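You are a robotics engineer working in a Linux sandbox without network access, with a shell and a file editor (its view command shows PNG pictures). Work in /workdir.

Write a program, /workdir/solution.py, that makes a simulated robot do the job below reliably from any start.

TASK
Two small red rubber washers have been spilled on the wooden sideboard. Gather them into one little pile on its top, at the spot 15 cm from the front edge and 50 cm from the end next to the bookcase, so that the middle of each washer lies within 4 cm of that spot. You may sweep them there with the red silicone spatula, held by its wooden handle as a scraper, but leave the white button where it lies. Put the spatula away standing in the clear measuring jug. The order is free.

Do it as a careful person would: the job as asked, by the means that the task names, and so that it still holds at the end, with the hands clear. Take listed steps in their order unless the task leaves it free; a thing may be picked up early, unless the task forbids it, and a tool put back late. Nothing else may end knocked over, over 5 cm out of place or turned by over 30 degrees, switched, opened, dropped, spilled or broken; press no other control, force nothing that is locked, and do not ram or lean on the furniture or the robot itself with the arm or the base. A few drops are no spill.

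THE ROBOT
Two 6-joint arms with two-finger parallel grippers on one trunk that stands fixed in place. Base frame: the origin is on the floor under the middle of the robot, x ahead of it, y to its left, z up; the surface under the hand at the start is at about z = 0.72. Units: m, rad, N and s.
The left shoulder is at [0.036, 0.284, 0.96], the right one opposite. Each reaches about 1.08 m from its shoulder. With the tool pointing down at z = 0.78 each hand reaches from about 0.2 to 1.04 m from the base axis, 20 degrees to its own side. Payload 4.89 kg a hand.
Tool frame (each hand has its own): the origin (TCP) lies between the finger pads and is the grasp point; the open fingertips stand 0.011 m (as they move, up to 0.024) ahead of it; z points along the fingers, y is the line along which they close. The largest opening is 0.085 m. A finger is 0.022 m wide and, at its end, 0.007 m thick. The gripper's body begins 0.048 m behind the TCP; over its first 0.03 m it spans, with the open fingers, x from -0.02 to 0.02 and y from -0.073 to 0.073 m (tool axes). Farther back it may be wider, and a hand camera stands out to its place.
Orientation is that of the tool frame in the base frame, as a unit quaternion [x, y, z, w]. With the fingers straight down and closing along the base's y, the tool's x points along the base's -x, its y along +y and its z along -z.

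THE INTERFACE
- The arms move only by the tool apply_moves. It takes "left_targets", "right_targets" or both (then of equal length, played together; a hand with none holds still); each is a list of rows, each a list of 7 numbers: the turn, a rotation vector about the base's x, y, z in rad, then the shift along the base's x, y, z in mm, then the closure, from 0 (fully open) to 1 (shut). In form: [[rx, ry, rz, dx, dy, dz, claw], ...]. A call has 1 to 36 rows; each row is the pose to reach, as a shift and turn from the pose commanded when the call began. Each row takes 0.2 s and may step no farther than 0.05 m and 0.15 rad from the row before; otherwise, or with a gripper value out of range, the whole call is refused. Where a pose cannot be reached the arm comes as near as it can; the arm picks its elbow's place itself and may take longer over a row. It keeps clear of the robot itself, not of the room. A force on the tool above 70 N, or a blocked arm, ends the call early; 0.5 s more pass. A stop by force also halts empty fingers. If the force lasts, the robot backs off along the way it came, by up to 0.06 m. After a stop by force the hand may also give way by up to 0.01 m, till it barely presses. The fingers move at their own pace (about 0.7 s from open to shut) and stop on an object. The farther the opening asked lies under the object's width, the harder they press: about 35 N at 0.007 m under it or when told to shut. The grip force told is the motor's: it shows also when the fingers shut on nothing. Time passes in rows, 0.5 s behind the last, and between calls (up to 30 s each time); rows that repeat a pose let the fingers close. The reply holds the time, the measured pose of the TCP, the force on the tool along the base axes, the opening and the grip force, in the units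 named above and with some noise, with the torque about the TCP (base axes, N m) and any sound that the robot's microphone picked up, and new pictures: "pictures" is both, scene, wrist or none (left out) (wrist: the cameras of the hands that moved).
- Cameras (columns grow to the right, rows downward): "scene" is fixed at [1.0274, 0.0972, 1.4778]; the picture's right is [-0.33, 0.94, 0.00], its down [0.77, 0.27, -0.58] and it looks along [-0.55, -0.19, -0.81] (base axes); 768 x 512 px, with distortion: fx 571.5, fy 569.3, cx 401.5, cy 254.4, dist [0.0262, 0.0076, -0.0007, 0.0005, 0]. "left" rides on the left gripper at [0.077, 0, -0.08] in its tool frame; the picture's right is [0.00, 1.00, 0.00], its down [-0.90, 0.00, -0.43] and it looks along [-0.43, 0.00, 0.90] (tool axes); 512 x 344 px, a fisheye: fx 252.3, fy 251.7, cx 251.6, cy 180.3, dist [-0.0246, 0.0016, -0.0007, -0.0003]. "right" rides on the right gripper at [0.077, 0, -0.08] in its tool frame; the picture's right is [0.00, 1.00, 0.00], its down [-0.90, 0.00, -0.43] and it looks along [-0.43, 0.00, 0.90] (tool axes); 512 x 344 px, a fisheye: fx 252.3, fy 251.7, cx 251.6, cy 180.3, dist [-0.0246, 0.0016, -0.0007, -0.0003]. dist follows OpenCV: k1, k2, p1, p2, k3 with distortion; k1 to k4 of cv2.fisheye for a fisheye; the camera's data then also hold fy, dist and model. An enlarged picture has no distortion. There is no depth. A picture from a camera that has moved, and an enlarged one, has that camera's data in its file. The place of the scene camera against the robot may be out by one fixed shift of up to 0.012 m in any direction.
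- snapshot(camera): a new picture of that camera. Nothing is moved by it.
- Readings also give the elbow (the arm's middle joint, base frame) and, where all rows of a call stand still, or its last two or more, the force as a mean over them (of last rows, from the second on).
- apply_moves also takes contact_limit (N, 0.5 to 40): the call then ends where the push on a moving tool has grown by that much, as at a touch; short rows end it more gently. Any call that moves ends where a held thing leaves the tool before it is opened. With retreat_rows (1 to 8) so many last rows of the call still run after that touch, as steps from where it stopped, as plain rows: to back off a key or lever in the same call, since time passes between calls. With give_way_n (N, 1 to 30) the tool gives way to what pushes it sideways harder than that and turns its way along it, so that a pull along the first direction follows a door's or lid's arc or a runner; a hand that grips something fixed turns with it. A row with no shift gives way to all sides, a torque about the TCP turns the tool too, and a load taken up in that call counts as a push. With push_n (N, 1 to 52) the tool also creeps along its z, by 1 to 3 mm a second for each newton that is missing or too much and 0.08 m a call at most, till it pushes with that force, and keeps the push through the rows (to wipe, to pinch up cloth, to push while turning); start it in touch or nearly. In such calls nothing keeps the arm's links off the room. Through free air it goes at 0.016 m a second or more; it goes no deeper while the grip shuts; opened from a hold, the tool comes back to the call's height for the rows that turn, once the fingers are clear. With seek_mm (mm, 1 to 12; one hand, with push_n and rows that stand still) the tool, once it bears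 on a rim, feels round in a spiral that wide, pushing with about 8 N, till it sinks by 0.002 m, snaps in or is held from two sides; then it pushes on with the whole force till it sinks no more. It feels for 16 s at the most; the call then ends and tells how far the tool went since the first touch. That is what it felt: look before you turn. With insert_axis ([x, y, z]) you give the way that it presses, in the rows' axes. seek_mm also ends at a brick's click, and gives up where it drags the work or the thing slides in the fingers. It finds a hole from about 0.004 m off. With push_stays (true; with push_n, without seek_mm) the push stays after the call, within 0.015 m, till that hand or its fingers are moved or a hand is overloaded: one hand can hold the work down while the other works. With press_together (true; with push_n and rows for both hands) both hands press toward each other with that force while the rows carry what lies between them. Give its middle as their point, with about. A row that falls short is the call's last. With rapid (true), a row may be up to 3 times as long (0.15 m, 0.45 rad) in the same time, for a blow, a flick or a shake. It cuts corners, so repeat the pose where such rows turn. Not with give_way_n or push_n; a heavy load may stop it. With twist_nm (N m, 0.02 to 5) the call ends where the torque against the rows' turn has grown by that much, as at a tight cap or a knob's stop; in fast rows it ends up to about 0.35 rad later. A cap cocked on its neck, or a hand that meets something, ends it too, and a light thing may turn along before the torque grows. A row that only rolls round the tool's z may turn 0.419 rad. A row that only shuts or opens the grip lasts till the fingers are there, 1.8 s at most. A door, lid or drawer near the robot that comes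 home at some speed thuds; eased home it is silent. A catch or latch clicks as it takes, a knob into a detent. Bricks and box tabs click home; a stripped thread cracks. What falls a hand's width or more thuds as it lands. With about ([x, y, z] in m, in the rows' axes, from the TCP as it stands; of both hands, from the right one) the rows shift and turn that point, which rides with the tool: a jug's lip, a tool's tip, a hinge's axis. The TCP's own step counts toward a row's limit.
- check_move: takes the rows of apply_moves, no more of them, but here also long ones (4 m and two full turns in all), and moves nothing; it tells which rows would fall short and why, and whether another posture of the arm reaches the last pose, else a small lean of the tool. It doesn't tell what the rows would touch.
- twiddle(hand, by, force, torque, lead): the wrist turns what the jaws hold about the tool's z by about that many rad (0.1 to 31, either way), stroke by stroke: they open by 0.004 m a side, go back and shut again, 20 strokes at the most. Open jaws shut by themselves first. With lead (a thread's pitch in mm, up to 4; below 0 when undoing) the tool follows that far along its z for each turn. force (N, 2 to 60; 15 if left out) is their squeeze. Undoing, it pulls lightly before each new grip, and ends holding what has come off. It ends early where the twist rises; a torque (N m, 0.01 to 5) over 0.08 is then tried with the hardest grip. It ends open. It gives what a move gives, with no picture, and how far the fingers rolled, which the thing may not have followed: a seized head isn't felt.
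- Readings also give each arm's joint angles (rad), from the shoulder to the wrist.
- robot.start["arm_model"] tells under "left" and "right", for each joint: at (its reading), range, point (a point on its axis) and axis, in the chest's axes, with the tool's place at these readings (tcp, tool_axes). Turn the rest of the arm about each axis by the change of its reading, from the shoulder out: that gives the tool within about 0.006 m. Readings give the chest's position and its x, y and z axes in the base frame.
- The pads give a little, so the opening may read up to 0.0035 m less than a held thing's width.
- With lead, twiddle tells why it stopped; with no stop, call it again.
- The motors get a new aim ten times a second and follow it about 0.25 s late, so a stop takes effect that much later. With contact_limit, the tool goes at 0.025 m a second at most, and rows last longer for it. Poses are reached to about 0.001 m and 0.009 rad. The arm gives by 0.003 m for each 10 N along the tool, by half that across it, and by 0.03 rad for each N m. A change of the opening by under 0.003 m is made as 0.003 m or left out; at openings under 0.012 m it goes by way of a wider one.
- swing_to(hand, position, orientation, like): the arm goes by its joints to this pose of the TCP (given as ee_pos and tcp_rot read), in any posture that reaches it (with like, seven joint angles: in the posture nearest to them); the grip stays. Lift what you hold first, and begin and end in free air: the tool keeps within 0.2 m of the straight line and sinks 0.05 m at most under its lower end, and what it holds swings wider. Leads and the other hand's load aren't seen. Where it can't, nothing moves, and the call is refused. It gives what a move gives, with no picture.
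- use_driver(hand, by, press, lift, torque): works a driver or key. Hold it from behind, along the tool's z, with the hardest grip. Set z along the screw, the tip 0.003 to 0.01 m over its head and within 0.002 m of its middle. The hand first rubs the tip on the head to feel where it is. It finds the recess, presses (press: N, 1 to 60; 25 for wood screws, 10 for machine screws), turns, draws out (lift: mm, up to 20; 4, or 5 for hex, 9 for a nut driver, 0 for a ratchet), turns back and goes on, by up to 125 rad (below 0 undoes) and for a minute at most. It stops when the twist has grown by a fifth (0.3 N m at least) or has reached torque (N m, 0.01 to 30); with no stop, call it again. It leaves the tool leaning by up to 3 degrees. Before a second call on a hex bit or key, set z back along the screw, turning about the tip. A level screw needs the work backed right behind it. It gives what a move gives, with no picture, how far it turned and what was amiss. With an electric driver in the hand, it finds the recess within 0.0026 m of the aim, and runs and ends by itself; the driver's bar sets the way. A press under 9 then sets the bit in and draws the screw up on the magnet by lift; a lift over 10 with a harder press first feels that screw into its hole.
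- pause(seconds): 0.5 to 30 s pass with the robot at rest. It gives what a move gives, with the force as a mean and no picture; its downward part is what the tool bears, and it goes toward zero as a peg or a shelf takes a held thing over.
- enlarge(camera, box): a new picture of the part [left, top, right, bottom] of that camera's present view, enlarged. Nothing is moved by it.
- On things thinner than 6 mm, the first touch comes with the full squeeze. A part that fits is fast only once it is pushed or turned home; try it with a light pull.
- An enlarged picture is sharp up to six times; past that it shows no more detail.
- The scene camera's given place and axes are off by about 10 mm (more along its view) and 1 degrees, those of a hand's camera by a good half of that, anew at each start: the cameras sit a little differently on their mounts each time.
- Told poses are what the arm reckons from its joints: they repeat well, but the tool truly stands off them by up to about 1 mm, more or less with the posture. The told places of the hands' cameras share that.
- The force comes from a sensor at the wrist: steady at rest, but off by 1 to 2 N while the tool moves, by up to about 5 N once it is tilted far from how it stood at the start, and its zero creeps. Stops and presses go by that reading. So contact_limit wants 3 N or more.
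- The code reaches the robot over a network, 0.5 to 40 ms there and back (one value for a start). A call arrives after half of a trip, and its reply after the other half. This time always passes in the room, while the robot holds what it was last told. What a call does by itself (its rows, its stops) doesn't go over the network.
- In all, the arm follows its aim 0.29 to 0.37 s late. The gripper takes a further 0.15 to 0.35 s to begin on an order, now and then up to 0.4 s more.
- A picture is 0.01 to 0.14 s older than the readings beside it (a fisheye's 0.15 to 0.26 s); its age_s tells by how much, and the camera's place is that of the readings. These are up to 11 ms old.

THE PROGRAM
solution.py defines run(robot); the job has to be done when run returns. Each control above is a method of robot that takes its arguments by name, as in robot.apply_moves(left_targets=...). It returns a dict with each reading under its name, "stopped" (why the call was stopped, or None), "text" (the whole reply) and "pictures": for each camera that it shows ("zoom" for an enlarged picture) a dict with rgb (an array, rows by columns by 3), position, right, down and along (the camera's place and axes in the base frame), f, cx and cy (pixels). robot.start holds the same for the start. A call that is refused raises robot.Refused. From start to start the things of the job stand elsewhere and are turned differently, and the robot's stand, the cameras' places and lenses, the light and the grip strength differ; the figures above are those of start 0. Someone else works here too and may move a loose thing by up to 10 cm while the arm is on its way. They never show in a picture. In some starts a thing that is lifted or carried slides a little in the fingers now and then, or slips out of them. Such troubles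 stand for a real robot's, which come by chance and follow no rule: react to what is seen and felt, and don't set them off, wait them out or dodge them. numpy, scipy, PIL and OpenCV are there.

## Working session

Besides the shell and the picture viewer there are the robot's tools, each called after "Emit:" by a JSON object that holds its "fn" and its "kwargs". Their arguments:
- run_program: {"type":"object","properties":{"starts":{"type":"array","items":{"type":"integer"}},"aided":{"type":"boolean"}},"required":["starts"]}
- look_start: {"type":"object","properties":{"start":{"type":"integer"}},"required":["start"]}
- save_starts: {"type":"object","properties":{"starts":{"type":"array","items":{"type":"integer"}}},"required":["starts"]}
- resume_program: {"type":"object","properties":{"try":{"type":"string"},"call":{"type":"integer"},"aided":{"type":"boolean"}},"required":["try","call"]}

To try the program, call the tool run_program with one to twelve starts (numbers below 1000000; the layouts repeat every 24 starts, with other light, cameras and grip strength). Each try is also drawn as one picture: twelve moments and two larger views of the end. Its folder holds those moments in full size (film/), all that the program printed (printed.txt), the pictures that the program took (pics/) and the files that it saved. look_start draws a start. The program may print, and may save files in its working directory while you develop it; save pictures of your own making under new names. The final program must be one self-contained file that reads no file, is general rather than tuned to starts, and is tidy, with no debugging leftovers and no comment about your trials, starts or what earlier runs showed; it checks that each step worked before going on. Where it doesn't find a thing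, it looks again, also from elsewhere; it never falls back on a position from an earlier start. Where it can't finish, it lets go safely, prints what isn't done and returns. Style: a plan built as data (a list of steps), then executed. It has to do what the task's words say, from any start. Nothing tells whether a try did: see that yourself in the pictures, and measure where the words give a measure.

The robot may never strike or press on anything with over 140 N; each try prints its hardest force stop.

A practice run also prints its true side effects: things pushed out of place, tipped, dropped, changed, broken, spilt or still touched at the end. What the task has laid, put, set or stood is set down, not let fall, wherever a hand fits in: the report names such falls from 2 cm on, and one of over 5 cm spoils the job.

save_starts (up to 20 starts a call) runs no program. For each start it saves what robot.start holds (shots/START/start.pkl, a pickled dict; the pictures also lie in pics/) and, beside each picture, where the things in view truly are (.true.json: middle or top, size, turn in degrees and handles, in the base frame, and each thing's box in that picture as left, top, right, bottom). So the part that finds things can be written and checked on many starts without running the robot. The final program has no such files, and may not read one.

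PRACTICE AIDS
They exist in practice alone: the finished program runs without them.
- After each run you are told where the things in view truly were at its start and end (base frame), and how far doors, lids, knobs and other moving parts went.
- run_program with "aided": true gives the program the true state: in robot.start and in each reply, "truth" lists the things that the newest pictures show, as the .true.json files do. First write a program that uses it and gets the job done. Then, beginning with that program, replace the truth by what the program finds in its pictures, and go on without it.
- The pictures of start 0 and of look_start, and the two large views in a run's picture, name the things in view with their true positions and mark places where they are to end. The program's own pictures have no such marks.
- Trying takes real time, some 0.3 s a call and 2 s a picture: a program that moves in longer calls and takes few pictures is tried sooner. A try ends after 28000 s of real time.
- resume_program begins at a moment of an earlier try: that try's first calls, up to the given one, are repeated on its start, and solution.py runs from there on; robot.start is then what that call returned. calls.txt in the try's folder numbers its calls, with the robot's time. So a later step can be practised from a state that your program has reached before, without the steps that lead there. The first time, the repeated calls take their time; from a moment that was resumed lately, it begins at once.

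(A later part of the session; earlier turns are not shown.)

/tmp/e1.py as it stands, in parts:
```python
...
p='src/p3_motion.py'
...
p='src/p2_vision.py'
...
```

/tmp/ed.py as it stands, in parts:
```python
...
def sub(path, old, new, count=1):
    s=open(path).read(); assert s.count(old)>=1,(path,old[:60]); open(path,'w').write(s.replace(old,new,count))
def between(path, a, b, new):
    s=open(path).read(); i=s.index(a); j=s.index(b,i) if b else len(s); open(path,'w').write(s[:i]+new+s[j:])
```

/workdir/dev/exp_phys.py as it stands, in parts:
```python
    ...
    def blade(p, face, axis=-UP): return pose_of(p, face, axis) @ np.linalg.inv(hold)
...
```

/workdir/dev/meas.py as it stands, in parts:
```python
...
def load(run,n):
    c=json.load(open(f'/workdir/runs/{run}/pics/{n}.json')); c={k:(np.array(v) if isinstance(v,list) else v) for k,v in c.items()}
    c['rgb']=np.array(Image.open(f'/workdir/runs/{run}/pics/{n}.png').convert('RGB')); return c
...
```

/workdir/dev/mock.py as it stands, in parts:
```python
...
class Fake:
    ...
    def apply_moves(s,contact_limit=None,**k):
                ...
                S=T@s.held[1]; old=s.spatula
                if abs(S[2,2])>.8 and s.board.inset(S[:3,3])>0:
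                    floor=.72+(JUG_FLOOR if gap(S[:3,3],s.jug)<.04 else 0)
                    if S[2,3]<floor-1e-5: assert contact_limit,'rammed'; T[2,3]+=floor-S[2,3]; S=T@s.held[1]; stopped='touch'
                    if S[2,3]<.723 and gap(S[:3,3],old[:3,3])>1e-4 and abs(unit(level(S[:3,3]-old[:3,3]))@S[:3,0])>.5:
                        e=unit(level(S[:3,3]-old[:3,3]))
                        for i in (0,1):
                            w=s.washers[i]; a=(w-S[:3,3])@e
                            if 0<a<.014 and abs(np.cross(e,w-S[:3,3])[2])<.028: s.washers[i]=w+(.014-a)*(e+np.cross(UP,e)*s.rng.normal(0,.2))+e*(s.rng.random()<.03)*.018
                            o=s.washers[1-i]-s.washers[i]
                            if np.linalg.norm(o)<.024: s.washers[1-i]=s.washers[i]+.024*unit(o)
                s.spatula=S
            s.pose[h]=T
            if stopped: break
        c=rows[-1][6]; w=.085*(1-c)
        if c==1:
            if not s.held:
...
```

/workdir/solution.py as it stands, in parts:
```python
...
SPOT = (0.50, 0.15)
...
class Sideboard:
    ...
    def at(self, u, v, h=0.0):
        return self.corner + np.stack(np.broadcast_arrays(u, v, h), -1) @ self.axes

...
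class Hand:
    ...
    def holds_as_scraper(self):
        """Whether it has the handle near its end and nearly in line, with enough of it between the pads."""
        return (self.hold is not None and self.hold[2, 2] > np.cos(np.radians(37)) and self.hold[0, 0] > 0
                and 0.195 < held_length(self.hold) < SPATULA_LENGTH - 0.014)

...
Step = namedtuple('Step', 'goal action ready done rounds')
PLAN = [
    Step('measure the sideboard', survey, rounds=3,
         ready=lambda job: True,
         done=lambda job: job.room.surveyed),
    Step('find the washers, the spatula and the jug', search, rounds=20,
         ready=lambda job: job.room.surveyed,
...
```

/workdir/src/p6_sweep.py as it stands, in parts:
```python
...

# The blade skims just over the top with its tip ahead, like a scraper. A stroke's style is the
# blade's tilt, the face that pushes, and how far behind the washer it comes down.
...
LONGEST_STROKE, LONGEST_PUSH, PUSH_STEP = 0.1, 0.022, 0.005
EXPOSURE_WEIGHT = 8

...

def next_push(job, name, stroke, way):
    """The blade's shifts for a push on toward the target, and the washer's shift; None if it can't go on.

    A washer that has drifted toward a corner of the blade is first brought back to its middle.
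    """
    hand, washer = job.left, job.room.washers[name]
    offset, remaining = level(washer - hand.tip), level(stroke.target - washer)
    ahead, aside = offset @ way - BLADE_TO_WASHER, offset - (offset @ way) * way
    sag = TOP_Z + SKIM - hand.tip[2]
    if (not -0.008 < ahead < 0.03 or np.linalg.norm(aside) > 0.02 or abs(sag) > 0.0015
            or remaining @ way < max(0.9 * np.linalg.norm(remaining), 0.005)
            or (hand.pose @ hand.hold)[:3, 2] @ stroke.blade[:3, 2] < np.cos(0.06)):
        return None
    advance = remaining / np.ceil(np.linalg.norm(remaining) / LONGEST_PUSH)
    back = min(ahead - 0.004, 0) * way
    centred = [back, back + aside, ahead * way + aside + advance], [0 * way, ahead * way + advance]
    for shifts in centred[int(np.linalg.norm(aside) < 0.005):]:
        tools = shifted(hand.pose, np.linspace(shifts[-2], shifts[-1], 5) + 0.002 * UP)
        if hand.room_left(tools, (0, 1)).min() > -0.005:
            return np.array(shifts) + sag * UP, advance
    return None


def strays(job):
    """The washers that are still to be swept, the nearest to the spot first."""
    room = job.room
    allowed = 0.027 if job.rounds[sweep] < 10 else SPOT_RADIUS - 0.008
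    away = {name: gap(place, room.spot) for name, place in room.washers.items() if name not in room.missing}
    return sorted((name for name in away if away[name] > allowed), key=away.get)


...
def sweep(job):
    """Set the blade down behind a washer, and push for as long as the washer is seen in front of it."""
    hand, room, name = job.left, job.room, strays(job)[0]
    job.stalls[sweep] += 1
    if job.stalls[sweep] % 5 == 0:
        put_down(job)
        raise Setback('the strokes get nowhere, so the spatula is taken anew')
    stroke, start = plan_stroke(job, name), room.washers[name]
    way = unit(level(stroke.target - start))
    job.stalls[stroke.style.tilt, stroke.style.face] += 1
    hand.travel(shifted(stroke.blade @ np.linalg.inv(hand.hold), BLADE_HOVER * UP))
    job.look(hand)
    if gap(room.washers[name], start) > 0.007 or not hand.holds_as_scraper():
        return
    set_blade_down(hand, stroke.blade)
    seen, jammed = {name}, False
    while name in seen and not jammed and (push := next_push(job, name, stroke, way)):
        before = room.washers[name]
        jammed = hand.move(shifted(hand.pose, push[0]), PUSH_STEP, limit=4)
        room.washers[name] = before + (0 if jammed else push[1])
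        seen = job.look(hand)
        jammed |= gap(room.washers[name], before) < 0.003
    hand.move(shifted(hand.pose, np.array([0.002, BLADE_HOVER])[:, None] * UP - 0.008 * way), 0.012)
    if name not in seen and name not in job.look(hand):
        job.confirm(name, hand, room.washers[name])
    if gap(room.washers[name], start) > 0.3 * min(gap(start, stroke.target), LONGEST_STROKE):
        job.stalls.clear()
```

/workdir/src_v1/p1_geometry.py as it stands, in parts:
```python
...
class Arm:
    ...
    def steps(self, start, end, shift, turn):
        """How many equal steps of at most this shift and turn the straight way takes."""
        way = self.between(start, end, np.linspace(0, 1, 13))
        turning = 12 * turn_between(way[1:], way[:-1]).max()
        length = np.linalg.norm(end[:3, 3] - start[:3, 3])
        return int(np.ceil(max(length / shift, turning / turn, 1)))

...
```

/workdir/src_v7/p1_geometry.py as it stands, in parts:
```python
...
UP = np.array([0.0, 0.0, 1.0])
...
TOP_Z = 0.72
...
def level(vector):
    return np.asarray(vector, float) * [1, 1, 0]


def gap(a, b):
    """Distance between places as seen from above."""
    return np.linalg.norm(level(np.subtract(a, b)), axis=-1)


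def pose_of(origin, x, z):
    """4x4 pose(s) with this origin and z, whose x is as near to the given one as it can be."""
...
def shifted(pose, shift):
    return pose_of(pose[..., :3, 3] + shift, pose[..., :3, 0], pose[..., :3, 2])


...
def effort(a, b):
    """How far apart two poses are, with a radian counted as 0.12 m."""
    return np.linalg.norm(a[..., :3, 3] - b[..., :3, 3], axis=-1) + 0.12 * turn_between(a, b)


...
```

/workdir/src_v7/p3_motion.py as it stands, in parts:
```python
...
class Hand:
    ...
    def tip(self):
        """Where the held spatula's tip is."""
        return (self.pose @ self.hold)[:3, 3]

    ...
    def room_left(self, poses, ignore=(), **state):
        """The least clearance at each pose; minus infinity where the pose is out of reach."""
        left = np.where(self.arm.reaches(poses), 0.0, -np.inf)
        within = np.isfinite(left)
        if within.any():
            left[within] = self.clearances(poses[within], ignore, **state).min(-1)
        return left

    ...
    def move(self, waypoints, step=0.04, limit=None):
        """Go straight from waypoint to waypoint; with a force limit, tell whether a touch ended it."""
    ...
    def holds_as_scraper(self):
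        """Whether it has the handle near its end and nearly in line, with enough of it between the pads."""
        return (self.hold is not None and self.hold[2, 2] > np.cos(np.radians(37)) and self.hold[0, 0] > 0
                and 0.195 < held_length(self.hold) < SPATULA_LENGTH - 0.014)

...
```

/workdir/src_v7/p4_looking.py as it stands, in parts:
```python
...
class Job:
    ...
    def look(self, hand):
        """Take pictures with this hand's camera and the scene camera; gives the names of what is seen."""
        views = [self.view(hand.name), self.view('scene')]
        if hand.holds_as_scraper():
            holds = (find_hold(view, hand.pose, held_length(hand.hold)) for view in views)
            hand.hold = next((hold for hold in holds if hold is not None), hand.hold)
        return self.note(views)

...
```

```bash
cd /workdir; cat dev/exp_push11.py; ls runs | grep ^027; cat dev/exp_push9.py | head -30
```

```text
import pickle
rec=[]
def experiment(job):
    hand,room=job.left,job.room; b=room.board
    name=min(room.washers,key=lambda n:gap(room.washers[n],room.spot))
    def note(tag,r,way):
        w=[t for t in r['truth'] if t['name']=='tap washer' and gap(t['centre'],room.washers[1-name])>.01]; s=[t for t in r['truth'] if t['name']=='silicone spatula']
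        if w: room.washers[name]=np.array(w[0]['centre'])
        rec.append(dict(tag=tag,way=way,pose=hand.pose,hold=hand.hold,F=hand.reading('force'),T=hand.reading('wrist_torque'),w=w,s=s))
    def step(d,tag,way,n=1):
        rows=[[0,0,0,*(1000*d*(k+1)/n),1] for k in range(n)]; r=job.call('apply_moves',left_targets=rows+rows[-1:]*3); note(tag,r,way)
        if not hand.pinches(): hand.hold=None; room.missing.add('spatula'); raise Setback('slip')
    try:
        for tilt,c,size in ((11,.7,2),(11,1.3,2),(11,.7,4),(4,.8,2),(11,.7,1)):
            STYLES[:]=[Style(np.radians(tilt),f,h,.1*(f<0)+.028-h) for f in(1,-1) for h in(.028,.021)]; w=room.washers[name]
            ends=sorted([b.at(u,v,.002) for u in(.33,.39,.45,.51,.57,.63,.69) for v in(.1,.14,.18,.22)],key=lambda t:-gap(t,w))
            target=next((t for t in ends if gap(t,w)>.07 and gap(t,room.washers[1-name])>.07 and strokes_along(job,name,w,t) and best_stroke(job,name,t,t+.08*unit(w-t))),None)
            way=unit(level(target-w)); st=strokes_along(job,name,w,target)[0]
            hand.travel(shifted(st.blade@np.linalg.inv(hand.hold),BLADE_HOVER*UP)); job.look(hand); step(0*UP,f'free {tilt} {c} {size}',way)
            set_blade_down(hand,st.blade); step(0*UP,'touch',way)
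            for k in range(7): step(.0002*UP,'lift',way)
            step((c-1.4)/1000*UP+.008*way,'approach',way,2); job.look(hand)
            for k in range(22): step(size/1000*way,'push',way)
            hand.move(shifted(hand.pose,np.array([0.002,BLADE_HOVER])[:,None]*UP-0.008*way),0.012); job.look(hand)
    finally:
        pickle.dump(rec,open('steps.pkl','wb'))
PLAN.insert(3,Step('experiment',experiment,rounds=1,ready=lambda job:job.left.holds_as_scraper(),done=lambda job:False))
del PLAN[4:]
PLAN[2]=PLAN[2]._replace(ready=lambda job:job.rounds[experiment]<1 and not job.room.missing&{'spatula','jug'})
027_start27
027_start44
import pickle
def saw(n,rise,c0,total=48,back=3):
    pts=[];x=0
    while True:
        for k in range(1,n+1): pts.append((x+5*k,c0+rise*k/n))
        x+=5*n
        if x>=total-3: return pts
        x-=back; pts+=[(x,c0+rise),(x,c0)]
PROF={'F':[(5*k,.7) for k in range(1,11)],'T15':saw(3,1.0,.5),'T10':saw(2,1.0,.5),'T20':saw(4,1.3,.4)}
S=['F','T15','T10','T20']
BLOCKS=[(11,S),(7,S[1:]+S[:1]),(7,S[2:]+S[:2]),(11,S[3:]+S[:3])]
rec=[]; tl=[]
def experiment(job):
    hand,room=job.left,job.room; b=room.board; keep=list(STYLES)
    name=min(room.washers,key=lambda n:gap(room.washers[n],room.spot))
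    def see(guess):
        for cam in('left','scene'):
            r=job.call('snapshot',camera=cam)
            if cam=='left':
                H=find_hold(job.view('left',r['pictures']['left']),hand.pose,held_length(hand.hold)); hand.hold=hand.hold if H is None else H
            w=[np.array(t['centre']) for t in r['truth'] if t['name']=='tap washer' and gap(t['centre'],room.washers[1-name])>.01]
            if w: room.washers[name]=min(w,key=lambda x:gap(x,guess)); tl[:]=[t['tilt'] for t in r['truth'] if t['name']=='tap washer']; return True
        room.washers[name]=guess; return False
    try:
        for tilt,todo in BLOCKS*5:
            todo=list(todo); down=False
            STYLES[:]=[Style(np.radians(tilt),f,.028,.1*(f<0)) for f in(1,-1)]
            ends=sorted([b.at(u,v,.002) for u in(.33,.4,.62,.69) for v in(.12,.17,.21)],key=lambda t:-gap(t,room.washers[name]))
            target=next((t for t in ends if gap(t,room.washers[name])>.09 and strokes_along(job,name,room.washers[name],t)),None)
            if len(rec)>47: return
```

```bash
cd /workdir && export OMP_NUM_THREADS=1; cat > /tmp/s27.py <<'EOF'
exec(open('/workdir/dev/lib.py').read())
np.set_printoptions(legacy='1.25',suppress=True,linewidth=220)
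for run in ('027_start27','027_start44'):
    rec=pickle.load(open(f'/workdir/runs/{run}/steps.pkl','rb')); blocks=[]
    for r in rec:
        if r['tag'].startswith('free'): blocks.append([])
        blocks[-1].append(r)
    for B in blocks:
        f=B[0]; ax=np.cross(f['way'],UP); t=B[1]; P=[r for r in B if r['tag']=='push']; tip=lambda r:(r['pose']@t['hold'])[:3,3]
        print(run[9:],f['tag'])
        print('  T ',' '.join('%4.0f'%(1000*(r['T']-f['T'])@ax) for r in P))
        print('  Fz',' '.join('%4.1f'%(r['F']-f['F'])[2] for r in P))
        print('  z ',' '.join('%4.1f'%(1000*(tip(r)-tip(t))[2]) for r in P))
        print('  g ',' '.join('%4.0f'%(1000*(r['w'][0]['centre']-tip(r))@f['way']) if r['w'] else '   -' for r in P))
print(rec[5]['s'],rec[5]['w'])
EOF
python3 /tmp/s27.py
```

```text
27 free 11 0.7 2
  T     4   14   49   65   26   60   48  -30   57   30  -18   23   55  -11   21  -35  -21   85   81   62   20  -28
  Fz  0.0 -0.3  0.0  0.1 -0.5 -0.3  0.2 -0.4 -0.1  0.1 -0.4 -0.2 -0.2 -0.2  0.0  0.1 -0.2 -0.1  0.1 -0.1 -0.3 -0.4
  z   0.5  0.3  1.0  0.7  0.8  0.6  0.3  0.6  0.3  0.3  0.3  1.1  0.7  0.3  0.1 -0.1  0.6  0.4  0.2  1.1  0.9  0.7
  g    18   16   14   14   13   14   14   15   15   15   14   14   15   14   15   15   15   14   15   14   14   15
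27 free 11 1.3 2
  T    42   87   72   92   -6   24   65   56  111   35   23   68   48   31   -4   68   75   65    5   40   58   71
  Fz  0.3  0.3  0.3  0.0  0.0  0.2  0.5  0.0  0.1  0.6  0.8  0.9  0.7  0.7 -0.2  0.6  0.5  0.4  0.5  0.2  0.0  0.4
  z   1.2  1.3  1.0  0.9  1.8  1.1  1.1  1.0  1.6  1.6  1.1  1.0  0.8  1.0  1.1  0.8  1.3  1.2  0.9  1.5  1.4  1.0
  g    19   17   15   14   14   14   17   16   14   35   33   31   29   27   25   23   22   19   17   16   13   28
27 free 11 0.7 4
  T   166   94  154  142  108  147  134   56   72  124  118   66  115   88  186   66  160  147  122   96   90   91
  Fz  0.1  0.2  0.4  0.5  0.3  0.3  0.4  0.0  0.7  0.2  0.6  0.7  0.4  0.5  0.1  0.2  0.0  0.3  0.4  0.5  0.5  0.0
  z   1.2  0.8  0.3  0.2  0.4  0.6  0.4  0.3  0.1  1.1  0.7  0.7  0.6  0.2  0.9  0.6  0.5  0.1  1.0  1.0  0.8  0.9
  g    17   20   16   20   16   20   16   20   16   18   18   14   19   15   16   20   16   19   15   19   15   19
27 free 4 0.8 2
  T   171   98  163  129   90   77  148  115  143  190  118   88  115  145  109  129  118   63  139  121   88  160
  Fz -0.1 -0.1  0.5  0.3  0.2 -0.1  0.2  0.1  0.2  0.5 -0.3  0.1 -0.2  0.4  0.1 -0.3  0.0  0.2  0.5 -0.4 -0.2  0.1
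  z   0.4  0.7  0.5  0.1  1.2  0.9  0.7  0.6  0.1  0.1  0.8  0.8  0.4  0.3  0.9  0.8  0.5  0.4  0.8  0.7  0.5  0.3
  g    17   15   14   16   15   14   14   13   27   24   23   21   19   17   14   12   11   11   18   16   14   12
27 free 11 0.7 1
  T    45   50  -14  -76    6  -36  -34   27   34   49   30  102   27   45   92   77   16   69   44  120  156   48
  Fz  0.2  0.0  0.3  0.2  0.3  0.3  0.1  0.1  0.3  0.2  0.3  0.1  0.1  0.5  0.4  0.1  0.0  0.1  0.4  0.7  0.2  0.5
  z   0.2  0.0  0.8  0.6  0.2  0.0 -0.2  0.7  0.6  0.3  0.2  0.8  0.4  0.4  0.2 -0.3  0.4  0.0  0.4  0.1 -0.1  0.7
  g    18   17   16   15   14   13   14   14   14   14   14   14   14   13   14   13   14   13   14   13   13   13
44 free 11 0.7 2
  T    -5   26   40   73   92   42  137   24  104   85  100   33   30  -16   68  -11  -13  -21   36   94    9  -36
  Fz  0.3  0.8  0.8  0.5  1.0  1.1  0.6  0.0  0.4  0.5  1.0  0.8  0.1  0.2  0.8  0.2  0.2  0.7  0.8  0.5  0.3  0.5
  z   0.2  0.2  1.0  0.6  0.5  0.3  0.1  0.9  0.8  0.5  0.6  0.1  0.2  0.8  0.7  0.4  0.2  0.4  1.1  0.7  0.6  0.4
  g    17   16   14   15   14   14   15   14   14   15   14   14   56   54   52   51   49   46   45   43   41   39
44 free 11 1.3 2
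  T   108   49   68   78  105  127   21   61   22  -42  -77   -2   44  -64  -88   -8   81   64   16   11   48   52
  Fz  0.5  0.5  0.4  0.1  0.7  0.7  0.4  0.0 -0.4 -0.4  0.0  0.0  0.5  0.6  0.0  0.4  0.1 -0.4 -0.3 -0.3 -0.5 -0.7
  z   1.3  0.9  1.1  0.9  0.8  0.8  1.3  0.9  0.7  1.1  0.8  0.7  1.1  0.8  0.8  0.5  1.1  0.8  0.6  0.6  1.3  1.0
  g    17   15   14   19   17   14   21   19   17   15   18   16   14   16   14   17   15   22   20   17   15   19
44 free 11 0.7 4
  T   167  170  110  124  163  104  101  162   39  166  131   82  107  170  108  105  171  166  103   81  172  175
  Fz  0.1  0.5 -0.3 -0.1 -0.7 -0.3  0.5 -0.1 -0.8 -0.4 -0.2 -0.3  0.2  0.4  0.0  0.3 -0.4 -0.4 -0.2 -0.6  0.5  0.0
  z   0.3  0.3  0.7  0.6  0.0 -0.1  0.7  0.4  0.3 -0.1  0.9  0.7  0.6  0.5  0.7  0.4 -0.1  0.6  0.5  0.5  0.2  0.3
  g    17   17   24   20   16   67   63   59   55   51   47   43   38   34   29   26   23   18   13   19   15   18
44 free 4 0.8 2
  T   156   68   49   30   -8  -41   -4   41   58   22    5   16   23  127   29  -32   76   55   -4   44   95   88
  Fz -0.5  0.1  0.5 -0.1 -0.4 -0.5 -0.3  0.0 -0.2 -0.6 -0.4  0.0  0.0  0.4  0.5  0.0  0.2  0.6  0.1  0.7  0.8 -0.1
  z   0.7  0.6  0.2  1.1  0.6  0.7  0.3  0.4  0.8  0.8  0.4  0.3  1.0  0.6  0.6  0.1  1.2  1.0  0.6  0.5  0.3  1.1
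  g    16   16   16   19   17   15   16   15   17   16   14   15   16   14   14   19   17   15   14   13   19   17
44 free 11 0.7 1
  T    23   23   40  -63   28   12   71   58  -14  -38   -5   -6  -58   71  -50  109  111   71   65  106   91   96
  Fz  0.3  0.0 -0.1 -0.2  0.0 -0.8 -0.4  0.0 -0.6 -0.4  0.3  0.1  0.3  0.6  0.6  0.6  0.3  0.5  0.5  0.6  0.5  0.9
  z   0.9  0.4  0.5  0.3  0.9  0.7  0.4  0.3  0.2  1.2  0.8  0.4  0.3  0.4  1.0  0.9  0.6  0.4  0.3  1.1  0.8  0.6
  g    19   18   17   16   16   16   17   15   18   17   17   17   16   15   17   16   15   15   15   15   15   17
[{'name': 'silicone spatula', 'centre': [0.71, -0.039, 0.852], 'size': [0.266, 0.054, 0.013], 'yaw': -119.0, 'tilt': 79, 'foot_top_z': [0.72, 0.984], 'handles': [[0.715, -0.032, 0.9]]}] [{'name': 'tap washer', 'centre': [0.683, -0.085, 0.722], 'size': [0.024, 0.024, 0.004], 'yaw': -67.0, 'tilt': 0, 'foot_top_z': [0.72, 0.724]}]
```

```bash
cd /workdir && export OMP_NUM_THREADS=1; python3 dev/pushes2.py "t0<6" $(ls runs | grep -E "^032") | cut -d' ' -f1,2,5- | sed 's/ wt 0//; s/tilt //' | cut -c1-90; python3 - <<'EOF'
import pickle,glob,numpy as np
R=[r for f in glob.glob('runs/028_*/strokes.pkl') for r in pickle.load(open(f,'rb'))]
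for r in [r for r in R if r['tilt']==-3 and r['clear']==.7][:14]: print(r['speed'],r['face'],'piv %.1f'%r['piv'],[round(p['gap']) for p in r['pushes']])
EOF
```

```text
120 59 83.] dir -60 F b -6.0>-6.5 len 18 ahead 27>21 moved 10 dyaw 5 h 0.8 STOP
120 72 91.] dir -61 F b -5.9>-8.3 len 31 ahead 26>15 moved 10 dyaw -1 h 2.4 
120 88 dir -61 F b -5.7>-4.8 len 11 ahead 29>21 moved 7 dyaw -1 h 0.1 STOP
120 98 dir -61 F b -5.9>-7.2 len 29 ahead 26>15 moved 13 dyaw -3 h 1.5 
120 115 90.] dir -26 F f -5.8>-7.6 len 32 ahead 25>20 moved 19 dyaw -4 h 2.2 
120 123 dir -23 F f 4.0>3.8 len 35 ahead 28>21 moved 27 dyaw 0 h 0.2 
120 126 dir -23 - f 3.8>3.8 len 27 ahead 21>20 moved 26 dyaw 0 h 1.1 
120 129 dir -22 - f 3.8>3.6 len 24 ahead 20>20 moved 23 dyaw 0 h 0.4 
120 132 dir -20 - f 3.6>3.2 len 22 ahead 20>21 moved 21 dyaw 0 h 0.7 
120 135 dir -36 - f 3.1>3.0 len 22 ahead 22>21 moved 20 dyaw 0 h 0.7 
122 135 87.] dir -162 F f 3.9>3.4 len 34 ahead 28>17 moved 21 dyaw 1 h 0.7 
122 138 94.] dir -163 - f 3.4>3.1 len 22 ahead 17>18 moved 22 dyaw 0 h 0.2 
122 141 dir -163 - f 3.1>2.8 len 24 ahead 18>17 moved 21 dyaw -1 h 0.7 
122 144 dir -163 - f 2.8>2.9 len 21 ahead 17>17 moved 21 dyaw 1 h 1.0 
122 147 dir -163 - f 2.9>2.3 len 22 ahead 17>21 moved 24 dyaw -1 h 0.1 
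122 150 dir -163 - f 2.3>2.0 len 24 ahead 21>16 moved 18 dyaw -1 h 1.2 
122 153 dir -163 - f 2.0>0.4 len 20 ahead 16>17 moved 15 dyaw 1 h 0.3 
123 64 100.] dir 6 F f -5.8>-6.1 len 35 ahead 26>16 moved 23 dyaw -5 h 0.7 
123 67 dir 6 - f -6.1>-6.4 len 24 ahead 16>18 moved 25 dyaw -5 h 0.6 
123 70 95.] dir 6 - f -6.4>-7.0 len 25 ahead 18>16 moved 22 dyaw 3 h 1.1 
123 73 90.] dir 5 - f -7.0>-8.7 len 24 ahead 16>15 moved 17 dyaw -11 h 1.7 
123 76 90.] dir 6 - f -8.7>-9.8 len 21 ahead 15>15 moved 16 dyaw -7 h 1.3 
123 84 91.] dir 7 F f -5.8>-6.2 len 32 ahead 26>16 moved 21 dyaw -2 h 0.7 
123 87 89.] dir 7 - f -6.2>-6.4 len 21 ahead 16>16 moved 19 dyaw -1 h 1.3 
123 90 87.] dir 7 - f -6.4>-6.6 len 21 ahead 16>15 moved 20 dyaw 2 h -0.1 
123 93 84.] dir 7 - f -6.6>-6.9 len 19 ahead 15>15 moved 18 dyaw 0 h 1.4 
123 96 82.] dir 7 - f -6.9>-7.2 len 19 ahead 15>16 moved 19 dyaw -3 h 0.6 
124 93 73.] dir -151 F b -6.1>-6.1 len 37 ahead 28>17 moved 25 dyaw -3 h 1.1 
124 147 dir -78 F b -6.0>-6.6 len 27 ahead 30>19 moved 13 dyaw 2 h 1.0 
125 87 80.] dir -6 F f -6.1>-6.1 len 31 ahead 27>17 moved 21 dyaw -3 h 0.9 
125 90 83.] dir -5 - f -6.1>-6.2 len 23 ahead 17>16 moved 21 dyaw -2 h 1.0 
125 93 85.] dir -5 - f -6.2>-7.5 len 20 ahead 16>20 moved 19 dyaw -3 h 0.8 
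125 96 88.] dir -19 - f -7.4>-7.9 len 26 ahead 21>16 moved 19 dyaw -4 h 1.6 
125 99 90.] dir -4 - f -8.2>-10.1 len 21 ahead 17>18 moved 15 dyaw -3 h 1.8 
125 107 94.] dir 11 F f -5.8>-7.5 len 34 ahead 28>16 moved 16 dyaw 3 h 1.8 
125 110 90.] dir 10 - f -7.5>-8.3 len 19 ahead 16>16 moved 16 dyaw 4 h 1.0 
125 113 85.] dir 8 - f -8.3>-9.5 len 20 ahead 16>16 moved 16 dyaw 4 h 2.0 
126 45 97.] dir -49 F b -5.8>-7.4 len 18 ahead 27>25 moved 10 dyaw 6 h 1.7 STOP
126 53 dir -51 F b -6.0>-7.7 len 34 ahead 30>18 moved 16 dyaw 4 h 0.9 
126 56 dir -51 - b -7.7>-9.3 len 28 ahead 18>17 moved 21 dyaw 2 h 2.1 
126 59 dir -51 - b -9.3>-10.2 len 27 ahead 17>18 moved 24 dyaw -2 h 1.3 
127 47 dir -65 F b -6.0>-5.7 len 35 ahead 30>16 moved 22 dyaw -3 h 0.5 
127 50 dir -63 - b -5.7>-6.7 len 20 ahead 16>15 moved 16 dyaw 6 h 0.8 
127 53 dir -63 - b -6.7>-7.9 len 22 ahead 15>16 moved 18 dyaw 2 h 1.6 
127 61 87.] dir -37 F b -6.0>-7.5 len 33 ahead 28>15 moved 15 dyaw 1 h 1.7 
127 64 96.] dir -37 - b -7.5>-9.3 len 23 ahead 15>15 moved 16 dyaw -1 h 1.9 
127 67 dir -36 - b -9.3>-10.7 len 19 ahead 15>15 moved 14 dyaw -6 h 1.2 
128 62 87.] dir -38 F b -6.0>-7.1 len 33 ahead 29>18 moved 18 dyaw 4 h 1.7 
128 65 99.] dir -38 - b -7.1>-9.3 len 19 ahead 18>21 moved 14 dyaw 1 h 1.4 STOP
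129 47 97.] dir -69 F b -5.8>-6.5 len 34 ahead 29>18 moved 20 dyaw 5 h 1.5 
129 50 dir -69 - b -6.5>-7.4 len 23 ahead 18>18 moved 20 dyaw -3 h 0.8 
12.5 -1 piv 3.6 [9, 2]
25 1 piv -3.1 [14, 12, 9, 3]
25 1 piv -1.9 [10, 6]
12.5 1 piv -1.8 [13, 12, 11, 6]
25 1 piv -2.4 [15, 12, 10, 9, 7, 5]
12.5 1 piv -2.5 [10, 6]
25 1 piv -2.3 [10, 8, 6]
12.5 -1 piv 4.4 [12, 8, 6]
12.5 1 piv -2.9 [12, 10, 9, 5]
25 1 piv -1.6 [9, 7]
25 -1 piv 3.9 [15, 14, 12, 9, 3]
12.5 1 piv -1.1 [11, 2]
25 1 piv -1.6 [10, 5]
12.5 1 piv -2.4 [10, 6]
```

```bash
cd /workdir; df -h /workdir | tail -1; du -sh runs; cat dev/rec.py; grep -n "def find_hold" -A42 src/p2_vision.py; grep -n "def hold_of" -A16 src/p2_vision.py
```

```text
/dev/vda        252G  6.2G   75G   8% /
4.8G	runs


import pickle as _pickle, copy as _copy, sys as _sys
class _Recorder:
    def __init__(self, robot):
        self._robot, self.start, self.Refused, self.log = robot, robot.start, robot.Refused, [('start', {}, self._pack(robot.start))]
    def _pack(self, r):
        r = dict(r); r.pop('text', None)
        r['pictures'] = {c: dict(p, rgb=cv2.imencode('.png', p['rgb'])[1]) for c, p in (r.get('pictures') or {}).items()}
        f, stack = _sys._getframe(2), []
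        while f and f.f_code.co_name != 'run':
            stack.append(f.f_code.co_name)
            if f.f_code.co_name == 'call': job = f.f_locals['self']; r['state'] = _copy.deepcopy(dict({k: v for k, v in vars(job.room).items() if k != 'board'}, board=job.room.board and vars(job.room.board), errors=job.errors, holds=[h.hold for h in job.hands]))
            f = f.f_back
        r['stack'] = [n for n in stack[::-1] if n not in ('call', '_play', '_find_way', 'view')]
        return r
    def __getattr__(self, name):
        def call(**k):
            r = getattr(self._robot, name)(**k); self.log.append((name, k, self._pack(r))); return r
        return call
_run = run
def run(robot):
    rec = _Recorder(robot)
    try:
        _run(rec)
    finally:
        _pickle.dump(rec.log, open('log.pkl', 'wb'))
317:def find_hold(view, tool, length):
318-    """The held spatula's pose in the tool frame, from the blade's outline, or None.
319-
320-    The picture tells little about the length, which is kept unless another one fits clearly better.
321-    """
322-    def score(trials, width=2):
323-        match = spatula_match([view], tool @ hold_of(*trials.T), width, handle=False)
324-        return match - 8 * np.abs(trials[:, 1] - length)
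325-
326-    starts = np.column_stack(grid(np.radians(np.arange(-30, 90, 1.5)), length, np.arange(-2, 3) * 0.005))
327-    start = starts[np.argmax(score(starts, 6))]
328-    best, match = climb(score, start, (0.01, 0.008, 0.002), 4)
329-    if abs(best[1] - length) < 0.007:
330-        best = climb(score, start, (0.01, 0, 0.002), 4)[0]
331-    return hold_of(*best) if match > 0.25 else None
332-
333-
334-def silhouette(view, corners):
335-    """Points all round the outline that a convex body with these corners shows to the camera."""
336-    facing = pose_of(view.position, view.picture['right'], corners.mean(0) - view.position)
337-    seen = carry(np.linalg.inv(facing), corners)
338-    hull = cv2.convexHull((seen[:, :2] / seen[:, 2:]).astype(np.float32), returnPoints=False).ravel()
339-    loop = corners[np.append(hull, hull[0])]
340-    run = np.append(0, np.cumsum(np.linalg.norm(np.diff(loop, axis=0), axis=1)))
341-    stations = np.linspace(0, run[-1], 90, endpoint=False)
342-    return np.column_stack([np.interp(stations, run, column) for column in loop.T])
343-
344-
345-Solid = namedtuple('Solid', 'corners weights core light')
346-Solid.__doc__ = """A convex thing: its corners round its foot's middle, the colour in which it stands out
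347-(scaled to about 1), (height, radius) of some discs inside it, and how much lighter than the wood it may be."""
348-
349-
350-def jug_corners(height):
351-    """Points round the jug's foot, and round its wall at this height."""
352-    circle = heading(np.linspace(0, 2 * np.pi, 36, endpoint=False))
353-    radius = np.interp(height, (0, JUG_HEIGHT), (JUG_FOOT_RADIUS, JUG_RIM_RADIUS))
354-    return np.vstack([JUG_FOOT_RADIUS * circle, radius * circle + height * UP])
355-
356-
357-def jug_solid():
358-    """The part with the water in it, which shows better than the clear wall above it."""
359-    return Solid(jug_corners(JUG_WATER), GREY / 0.25, ((0.02, 0.04), (0.05, 0.04), (0.10, 0.04)), (-0.05, 0.42))
305:def hold_of(angle, length, aside=0.0):
306-    """Pose(s) of the spatula in the tool frame, pinched so far from its tip and swung by this angle."""
307-    angle, length, aside = np.broadcast_arrays(angle, length, aside)
308-    axis = np.stack([np.sin(angle), aside / length, np.cos(angle)], -1)
309-    face = np.stack([np.cos(angle), 0 * angle, -np.sin(angle)], -1)
310-    return pose_of(PAD_MIDDLE + length[..., None] * axis, face, axis)
311-
312-
313-def held_length(hold):
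314-    return np.linalg.norm(hold[:3, 3] - PAD_MIDDLE)
315-
316-
317-def find_hold(view, tool, length):
318-    """The held spatula's pose in the tool frame, from the blade's outline, or None.
319-
320-    The picture tells little about the length, which is kept unless another one fits clearly better.
321-    """
```

```bash
cd /workdir && python3 - <<'EOF'
exec(open('dev/ed.py').read())
f='src/p6_sweep.py'
between(f,"# The blade skims","EXPOSURE_WEIGHT",'''# The blade skims just over the top with its tip trailing a little, so that it rides up rather than
# digs in where a washer sticks. A stroke's style is the blade's tilt, the face that pushes, and how
# far behind the washer it comes down.
Style = namedtuple('Style', 'tilt face behind cost')
STYLES = [Style(np.radians(tilt), face, behind, tilt_cost + face_cost + behind_cost)
          for tilt, tilt_cost in ((-5, 0), (3, 0.6))
          for face, face_cost in ((1, 0), (-1, 0.08))
          for behind, behind_cost in ((0.028, 0), (0.022, 0.05))]
SKIM, BLADE_HOVER, BLADE_TO_WASHER, WASHERS_APART = (0.0007, 0.0007), 0.022, 0.0155, 0.026
LONGEST_STROKE, LONGEST_PUSH, PUSH_STEP = 0.1, 0.022, 0.005
''')
between(f,"def next_push","def strays",'''def next_push(job, name, stroke, way):
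    """The tool's poses for a push on toward the target, and the washer's shift; None if it can't go on.

    The blade first backs off, and is set right in its tilt and height, with its middle behind the washer.
    """
    hand, washer = job.left, job.room.washers[name]
    offset, remaining = level(washer - hand.tip), level(stroke.target - washer)
    ahead, aside = offset @ way, offset - (offset @ way) * way
    if (not 0.006 < ahead < 0.045 or np.linalg.norm(aside) > 0.02
            or remaining @ way < max(0.9 * np.linalg.norm(remaining), 0.005)):
        return None
    advance = remaining / np.ceil(np.linalg.norm(remaining) / LONGEST_PUSH)
    back = min(ahead - BLADE_TO_WASHER - 0.004, 0) * way
    heights = np.linspace(*SKIM, 5)[:, None] + TOP_Z
    for centring in (aside, 0 * aside):
        tips = level(hand.tip + centring + np.linspace(back, (ahead - BLADE_TO_WASHER) * way + advance, 5))
        tools = pose_of(tips + heights * UP, stroke.blade[:3, 0], stroke.blade[:3, 2]) @ np.linalg.inv(hand.hold)
        if hand.room_left(shifted(tools, 0.002 * UP), (0, 1)).min() > -0.005:
            return [shifted(hand.pose, back), tools[0], tools[-1]], advance
    return None


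''')
between(f,"    seen, jammed = {name}, False","    hand.move(shifted(hand.pose, np.array([0.002, BLADE_HOVER])",'''    touched_with, seen, going = hand.hold, {name}, True
    while going and (push := next_push(job, name, stroke, way)):
        before = room.washers[name]
        if not hand.move(push[0], PUSH_STEP, limit=4):
            room.washers[name] = before + push[1]
        seen = job.look(hand)
        going = name in seen and gap(room.washers[name], before) > 0.003 and effort(hand.hold, touched_with) < 0.04
''')
sub(f,"> 0.3 * min(gap(start, stroke.target), LONGEST_STROKE):","> min(0.3 * gap(start, stroke.target), 0.012):")
sub('src/p3_motion.py','np.radians(37)','np.radians(42)')
sub('src/p2_vision.py','np.arange(-30, 90, 1.5)','np.arange(-45, 90, 1.5)')
EOF
sed -i 's/if 0<a<.014 and/if 0<a<.0155 and/; s/w+(.014-a)/w+(.0155-a)/' dev/mock.py; sh dev/build.sh; sh dev/mockall.sh "" 130
```

```text
0 192s hold 108 risk 5 trav2.0 swee2.1 travJ0.9 cpu 13| -5b -5b jug | [16, 10] 
1 220s hold 140 risk 3 trav2.2 travJ0.6 cpu 8| -5b -5f -5b jug | [5, 23] 
2 260s hold 183 risk 3 trav1.6 swee0.7 travJ0.9 cpu 4| -5f -5b -5f -5b jug | [15, 11] 
3 272s hold 207 risk 6 trav1.0 swee3.0 travJ1.3 cpu 5| -5b -5f -5f -5f jug | [15, 13] 
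4 222s hold 145 risk 4 trav0.7 swee1.9 travJ1.0 cpu 3| -5b -5f -5b jug | [18, 10] 
5 270s hold 206 risk 6 trav1.4 swee3.6 travJ0.6 cpu 5| -5b -5f -5f -5b jug | [17, 11] 
6 185s hold 116 risk 4 trav0.8 swee1.7 travJ1.4 cpu 7| -5b -5b jug | [3, 27] 
7 181s hold 102 risk 6 trav1.9 swee2.9 travJ0.6 cpu 5| -5b -5b jug | [21, 10] 
8 200s hold 124 risk 4 trav1.0 swee1.5 travJ1.0 cpu 6| -5b -5b jug | [15, 13] 
9 208s hold 127 risk 4 trav1.0 swee2.3 travJ0.9 cpu 6| -5b -5f -5f jug | [19, 11] 
10 186s hold 107 risk 4 trav0.7 swee1.6 travJ1.0 cpu 3| -5b -5b jug | [10, 15] 
11 172s hold 93 risk 6 swee4.1 travJ1.0 cpu 3| -5b -5f jug | [17, 13] 
12 186s hold 121 risk 9 trav1.2 swee7.1 travJ0.9 cpu 4| -5b -5f -5b jug | [16, 9] 
13 267s hold 199 risk 7 trav1.3 swee4.2 travJ0.9 cpu 5| -5b -5f -5f -5b jug | [14, 11] 
14 246s hold 177 risk 6 trav1.4 swee3.6 travJ1.2 cpu 7| -5f -5f -5b -5f jug | [9, 21] 
15 209s hold 140 risk 3 trav0.6 swee2.0 travJ0.5 cpu 4| -5b -5f -5f jug | [8, 21] 
16 177s hold 112 risk 3 trav1.1 swee1.7 cpu 2| -5b -5b jug | [21, 10] 
17 208s hold 144 risk 4 trav1.2 swee1.8 travJ0.6 cpu 4| -5b -5f -5b jug | [15, 13] 
18 234s hold 156 risk 4 trav0.9 swee1.9 travJ1.0 cpu 3| -5b -5f -5b jug | [12, 15] 
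19 219s hold 152 risk 4 trav0.9 swee1.6 travJ0.9 cpu 3| -5b -5f -5b jug | [16, 14] 
20 218s hold 141 risk 5 trav0.8 swee2.8 travJ1.0 cpu 3| -5b -5f -5f jug | [16, 16] 
21 192s hold 126 risk 2 trav0.9 travJ0.6 cpu 3| -5f -5f jug | [14, 10] 
22 294s hold 216 risk 15 trav4.8 swee9.6 cpu 6| -5b -5f* -5f -5b jug | [10, 17] 
23 210s hold 148 risk 5 trav2.5 swee1.8 travJ0.7 cpu 4| -5b -5f -5b jug | [10, 16] 
```

```bash
cd /workdir && sed -i 's/for tilt, tilt_cost in ((-5, 0), (3, 0.6))/for tilt, tilt_cost in ((-6, 0), (3, 0.6))/' src/p6_sweep.py && cat > dev/exp_push13.py <<'EOF'

rng=np.random.default_rng(); END=900
COMBOS=[(t,c,v) for t in(-6,-2) for c in((.7,.7),(.3,1.3)) for v in(5,2.5)]
def experiment(job):
    global SPOT,SKIM,PUSH_STEP
    room=job.room; b=room.board
    if not strays(job) or getattr(room,'bad',0):
        C=[(u,v) for u in np.arange(.34,.76,.04) for v in(.1,.14,.18) if gap(b.at(u,v),room.jug)>.17 and gap(b.at(u,v),room.button)>.1]
        C.sort(key=lambda c:-min(gap(b.at(*c),w) for w in room.washers.values())); SPOT=C[rng.integers(6)]; room.bad=0
    room.params=t,c,v=COMBOS[rng.integers(len(COMBOS))]; SKIM=np.array(c)/1000; PUSH_STEP=v/1000
    STYLES[:]=[Style(np.radians(t),f,h,.08*(f<0)+(.028-h)*8) for f in(1,-1) for h in(.028,.022)]
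    try: sweep(job)
    except Setback as s:
        room.bad='no way' in str(s); raise
PLAN[3]=Step('experiment',experiment,rounds=200,ready=lambda job:job.left.holds_as_scraper() and job.readings.get('clock',0)<END,done=lambda job:False)
PLAN[2]=PLAN[2]._replace(rounds=60,ready=lambda job:job.readings.get('clock',0)<END-40 and not job.room.missing&{'spatula','jug'})
del PLAN[4:]
_p=print; print=lambda *a:None
EOF
cat src/p*.py dev/exp_push13.py > solution.py; sed "s/r\['pictures'\] = .*/r['pictures'] = {}/" dev/rec.py >> solution.py; head -c 600 dev/lib.py; echo
```

```text
import pickle,json,time,glob,sys
DEBUG=0
for _f in sorted(glob.glob('/workdir/src/p*.py')): exec(compile(open(_f).read(),_f,'exec'))
def tp(d,h):
    T=np.eye(4); T[:3,:3]=Rotation.from_quat(d[h+'_tcp_rot']).as_matrix(); T[:3,3]=d[h+'_ee_pos']; return T
def truth(s):
    T={}
    for c in ['scene','left','right']:
        for t in json.load(open(f'/workdir/shots/{s%24}/pics/000_{c}.true.json'))['things']: T[(t['name'],tuple(t.get('centre',t.get('top'))))]=t
    return list(T.values())
def true_board(s):
    m=[t for t in truth(s) if t['name']=='metronome'][0]; a=np.radians(m['yaw']); U=-headin
```

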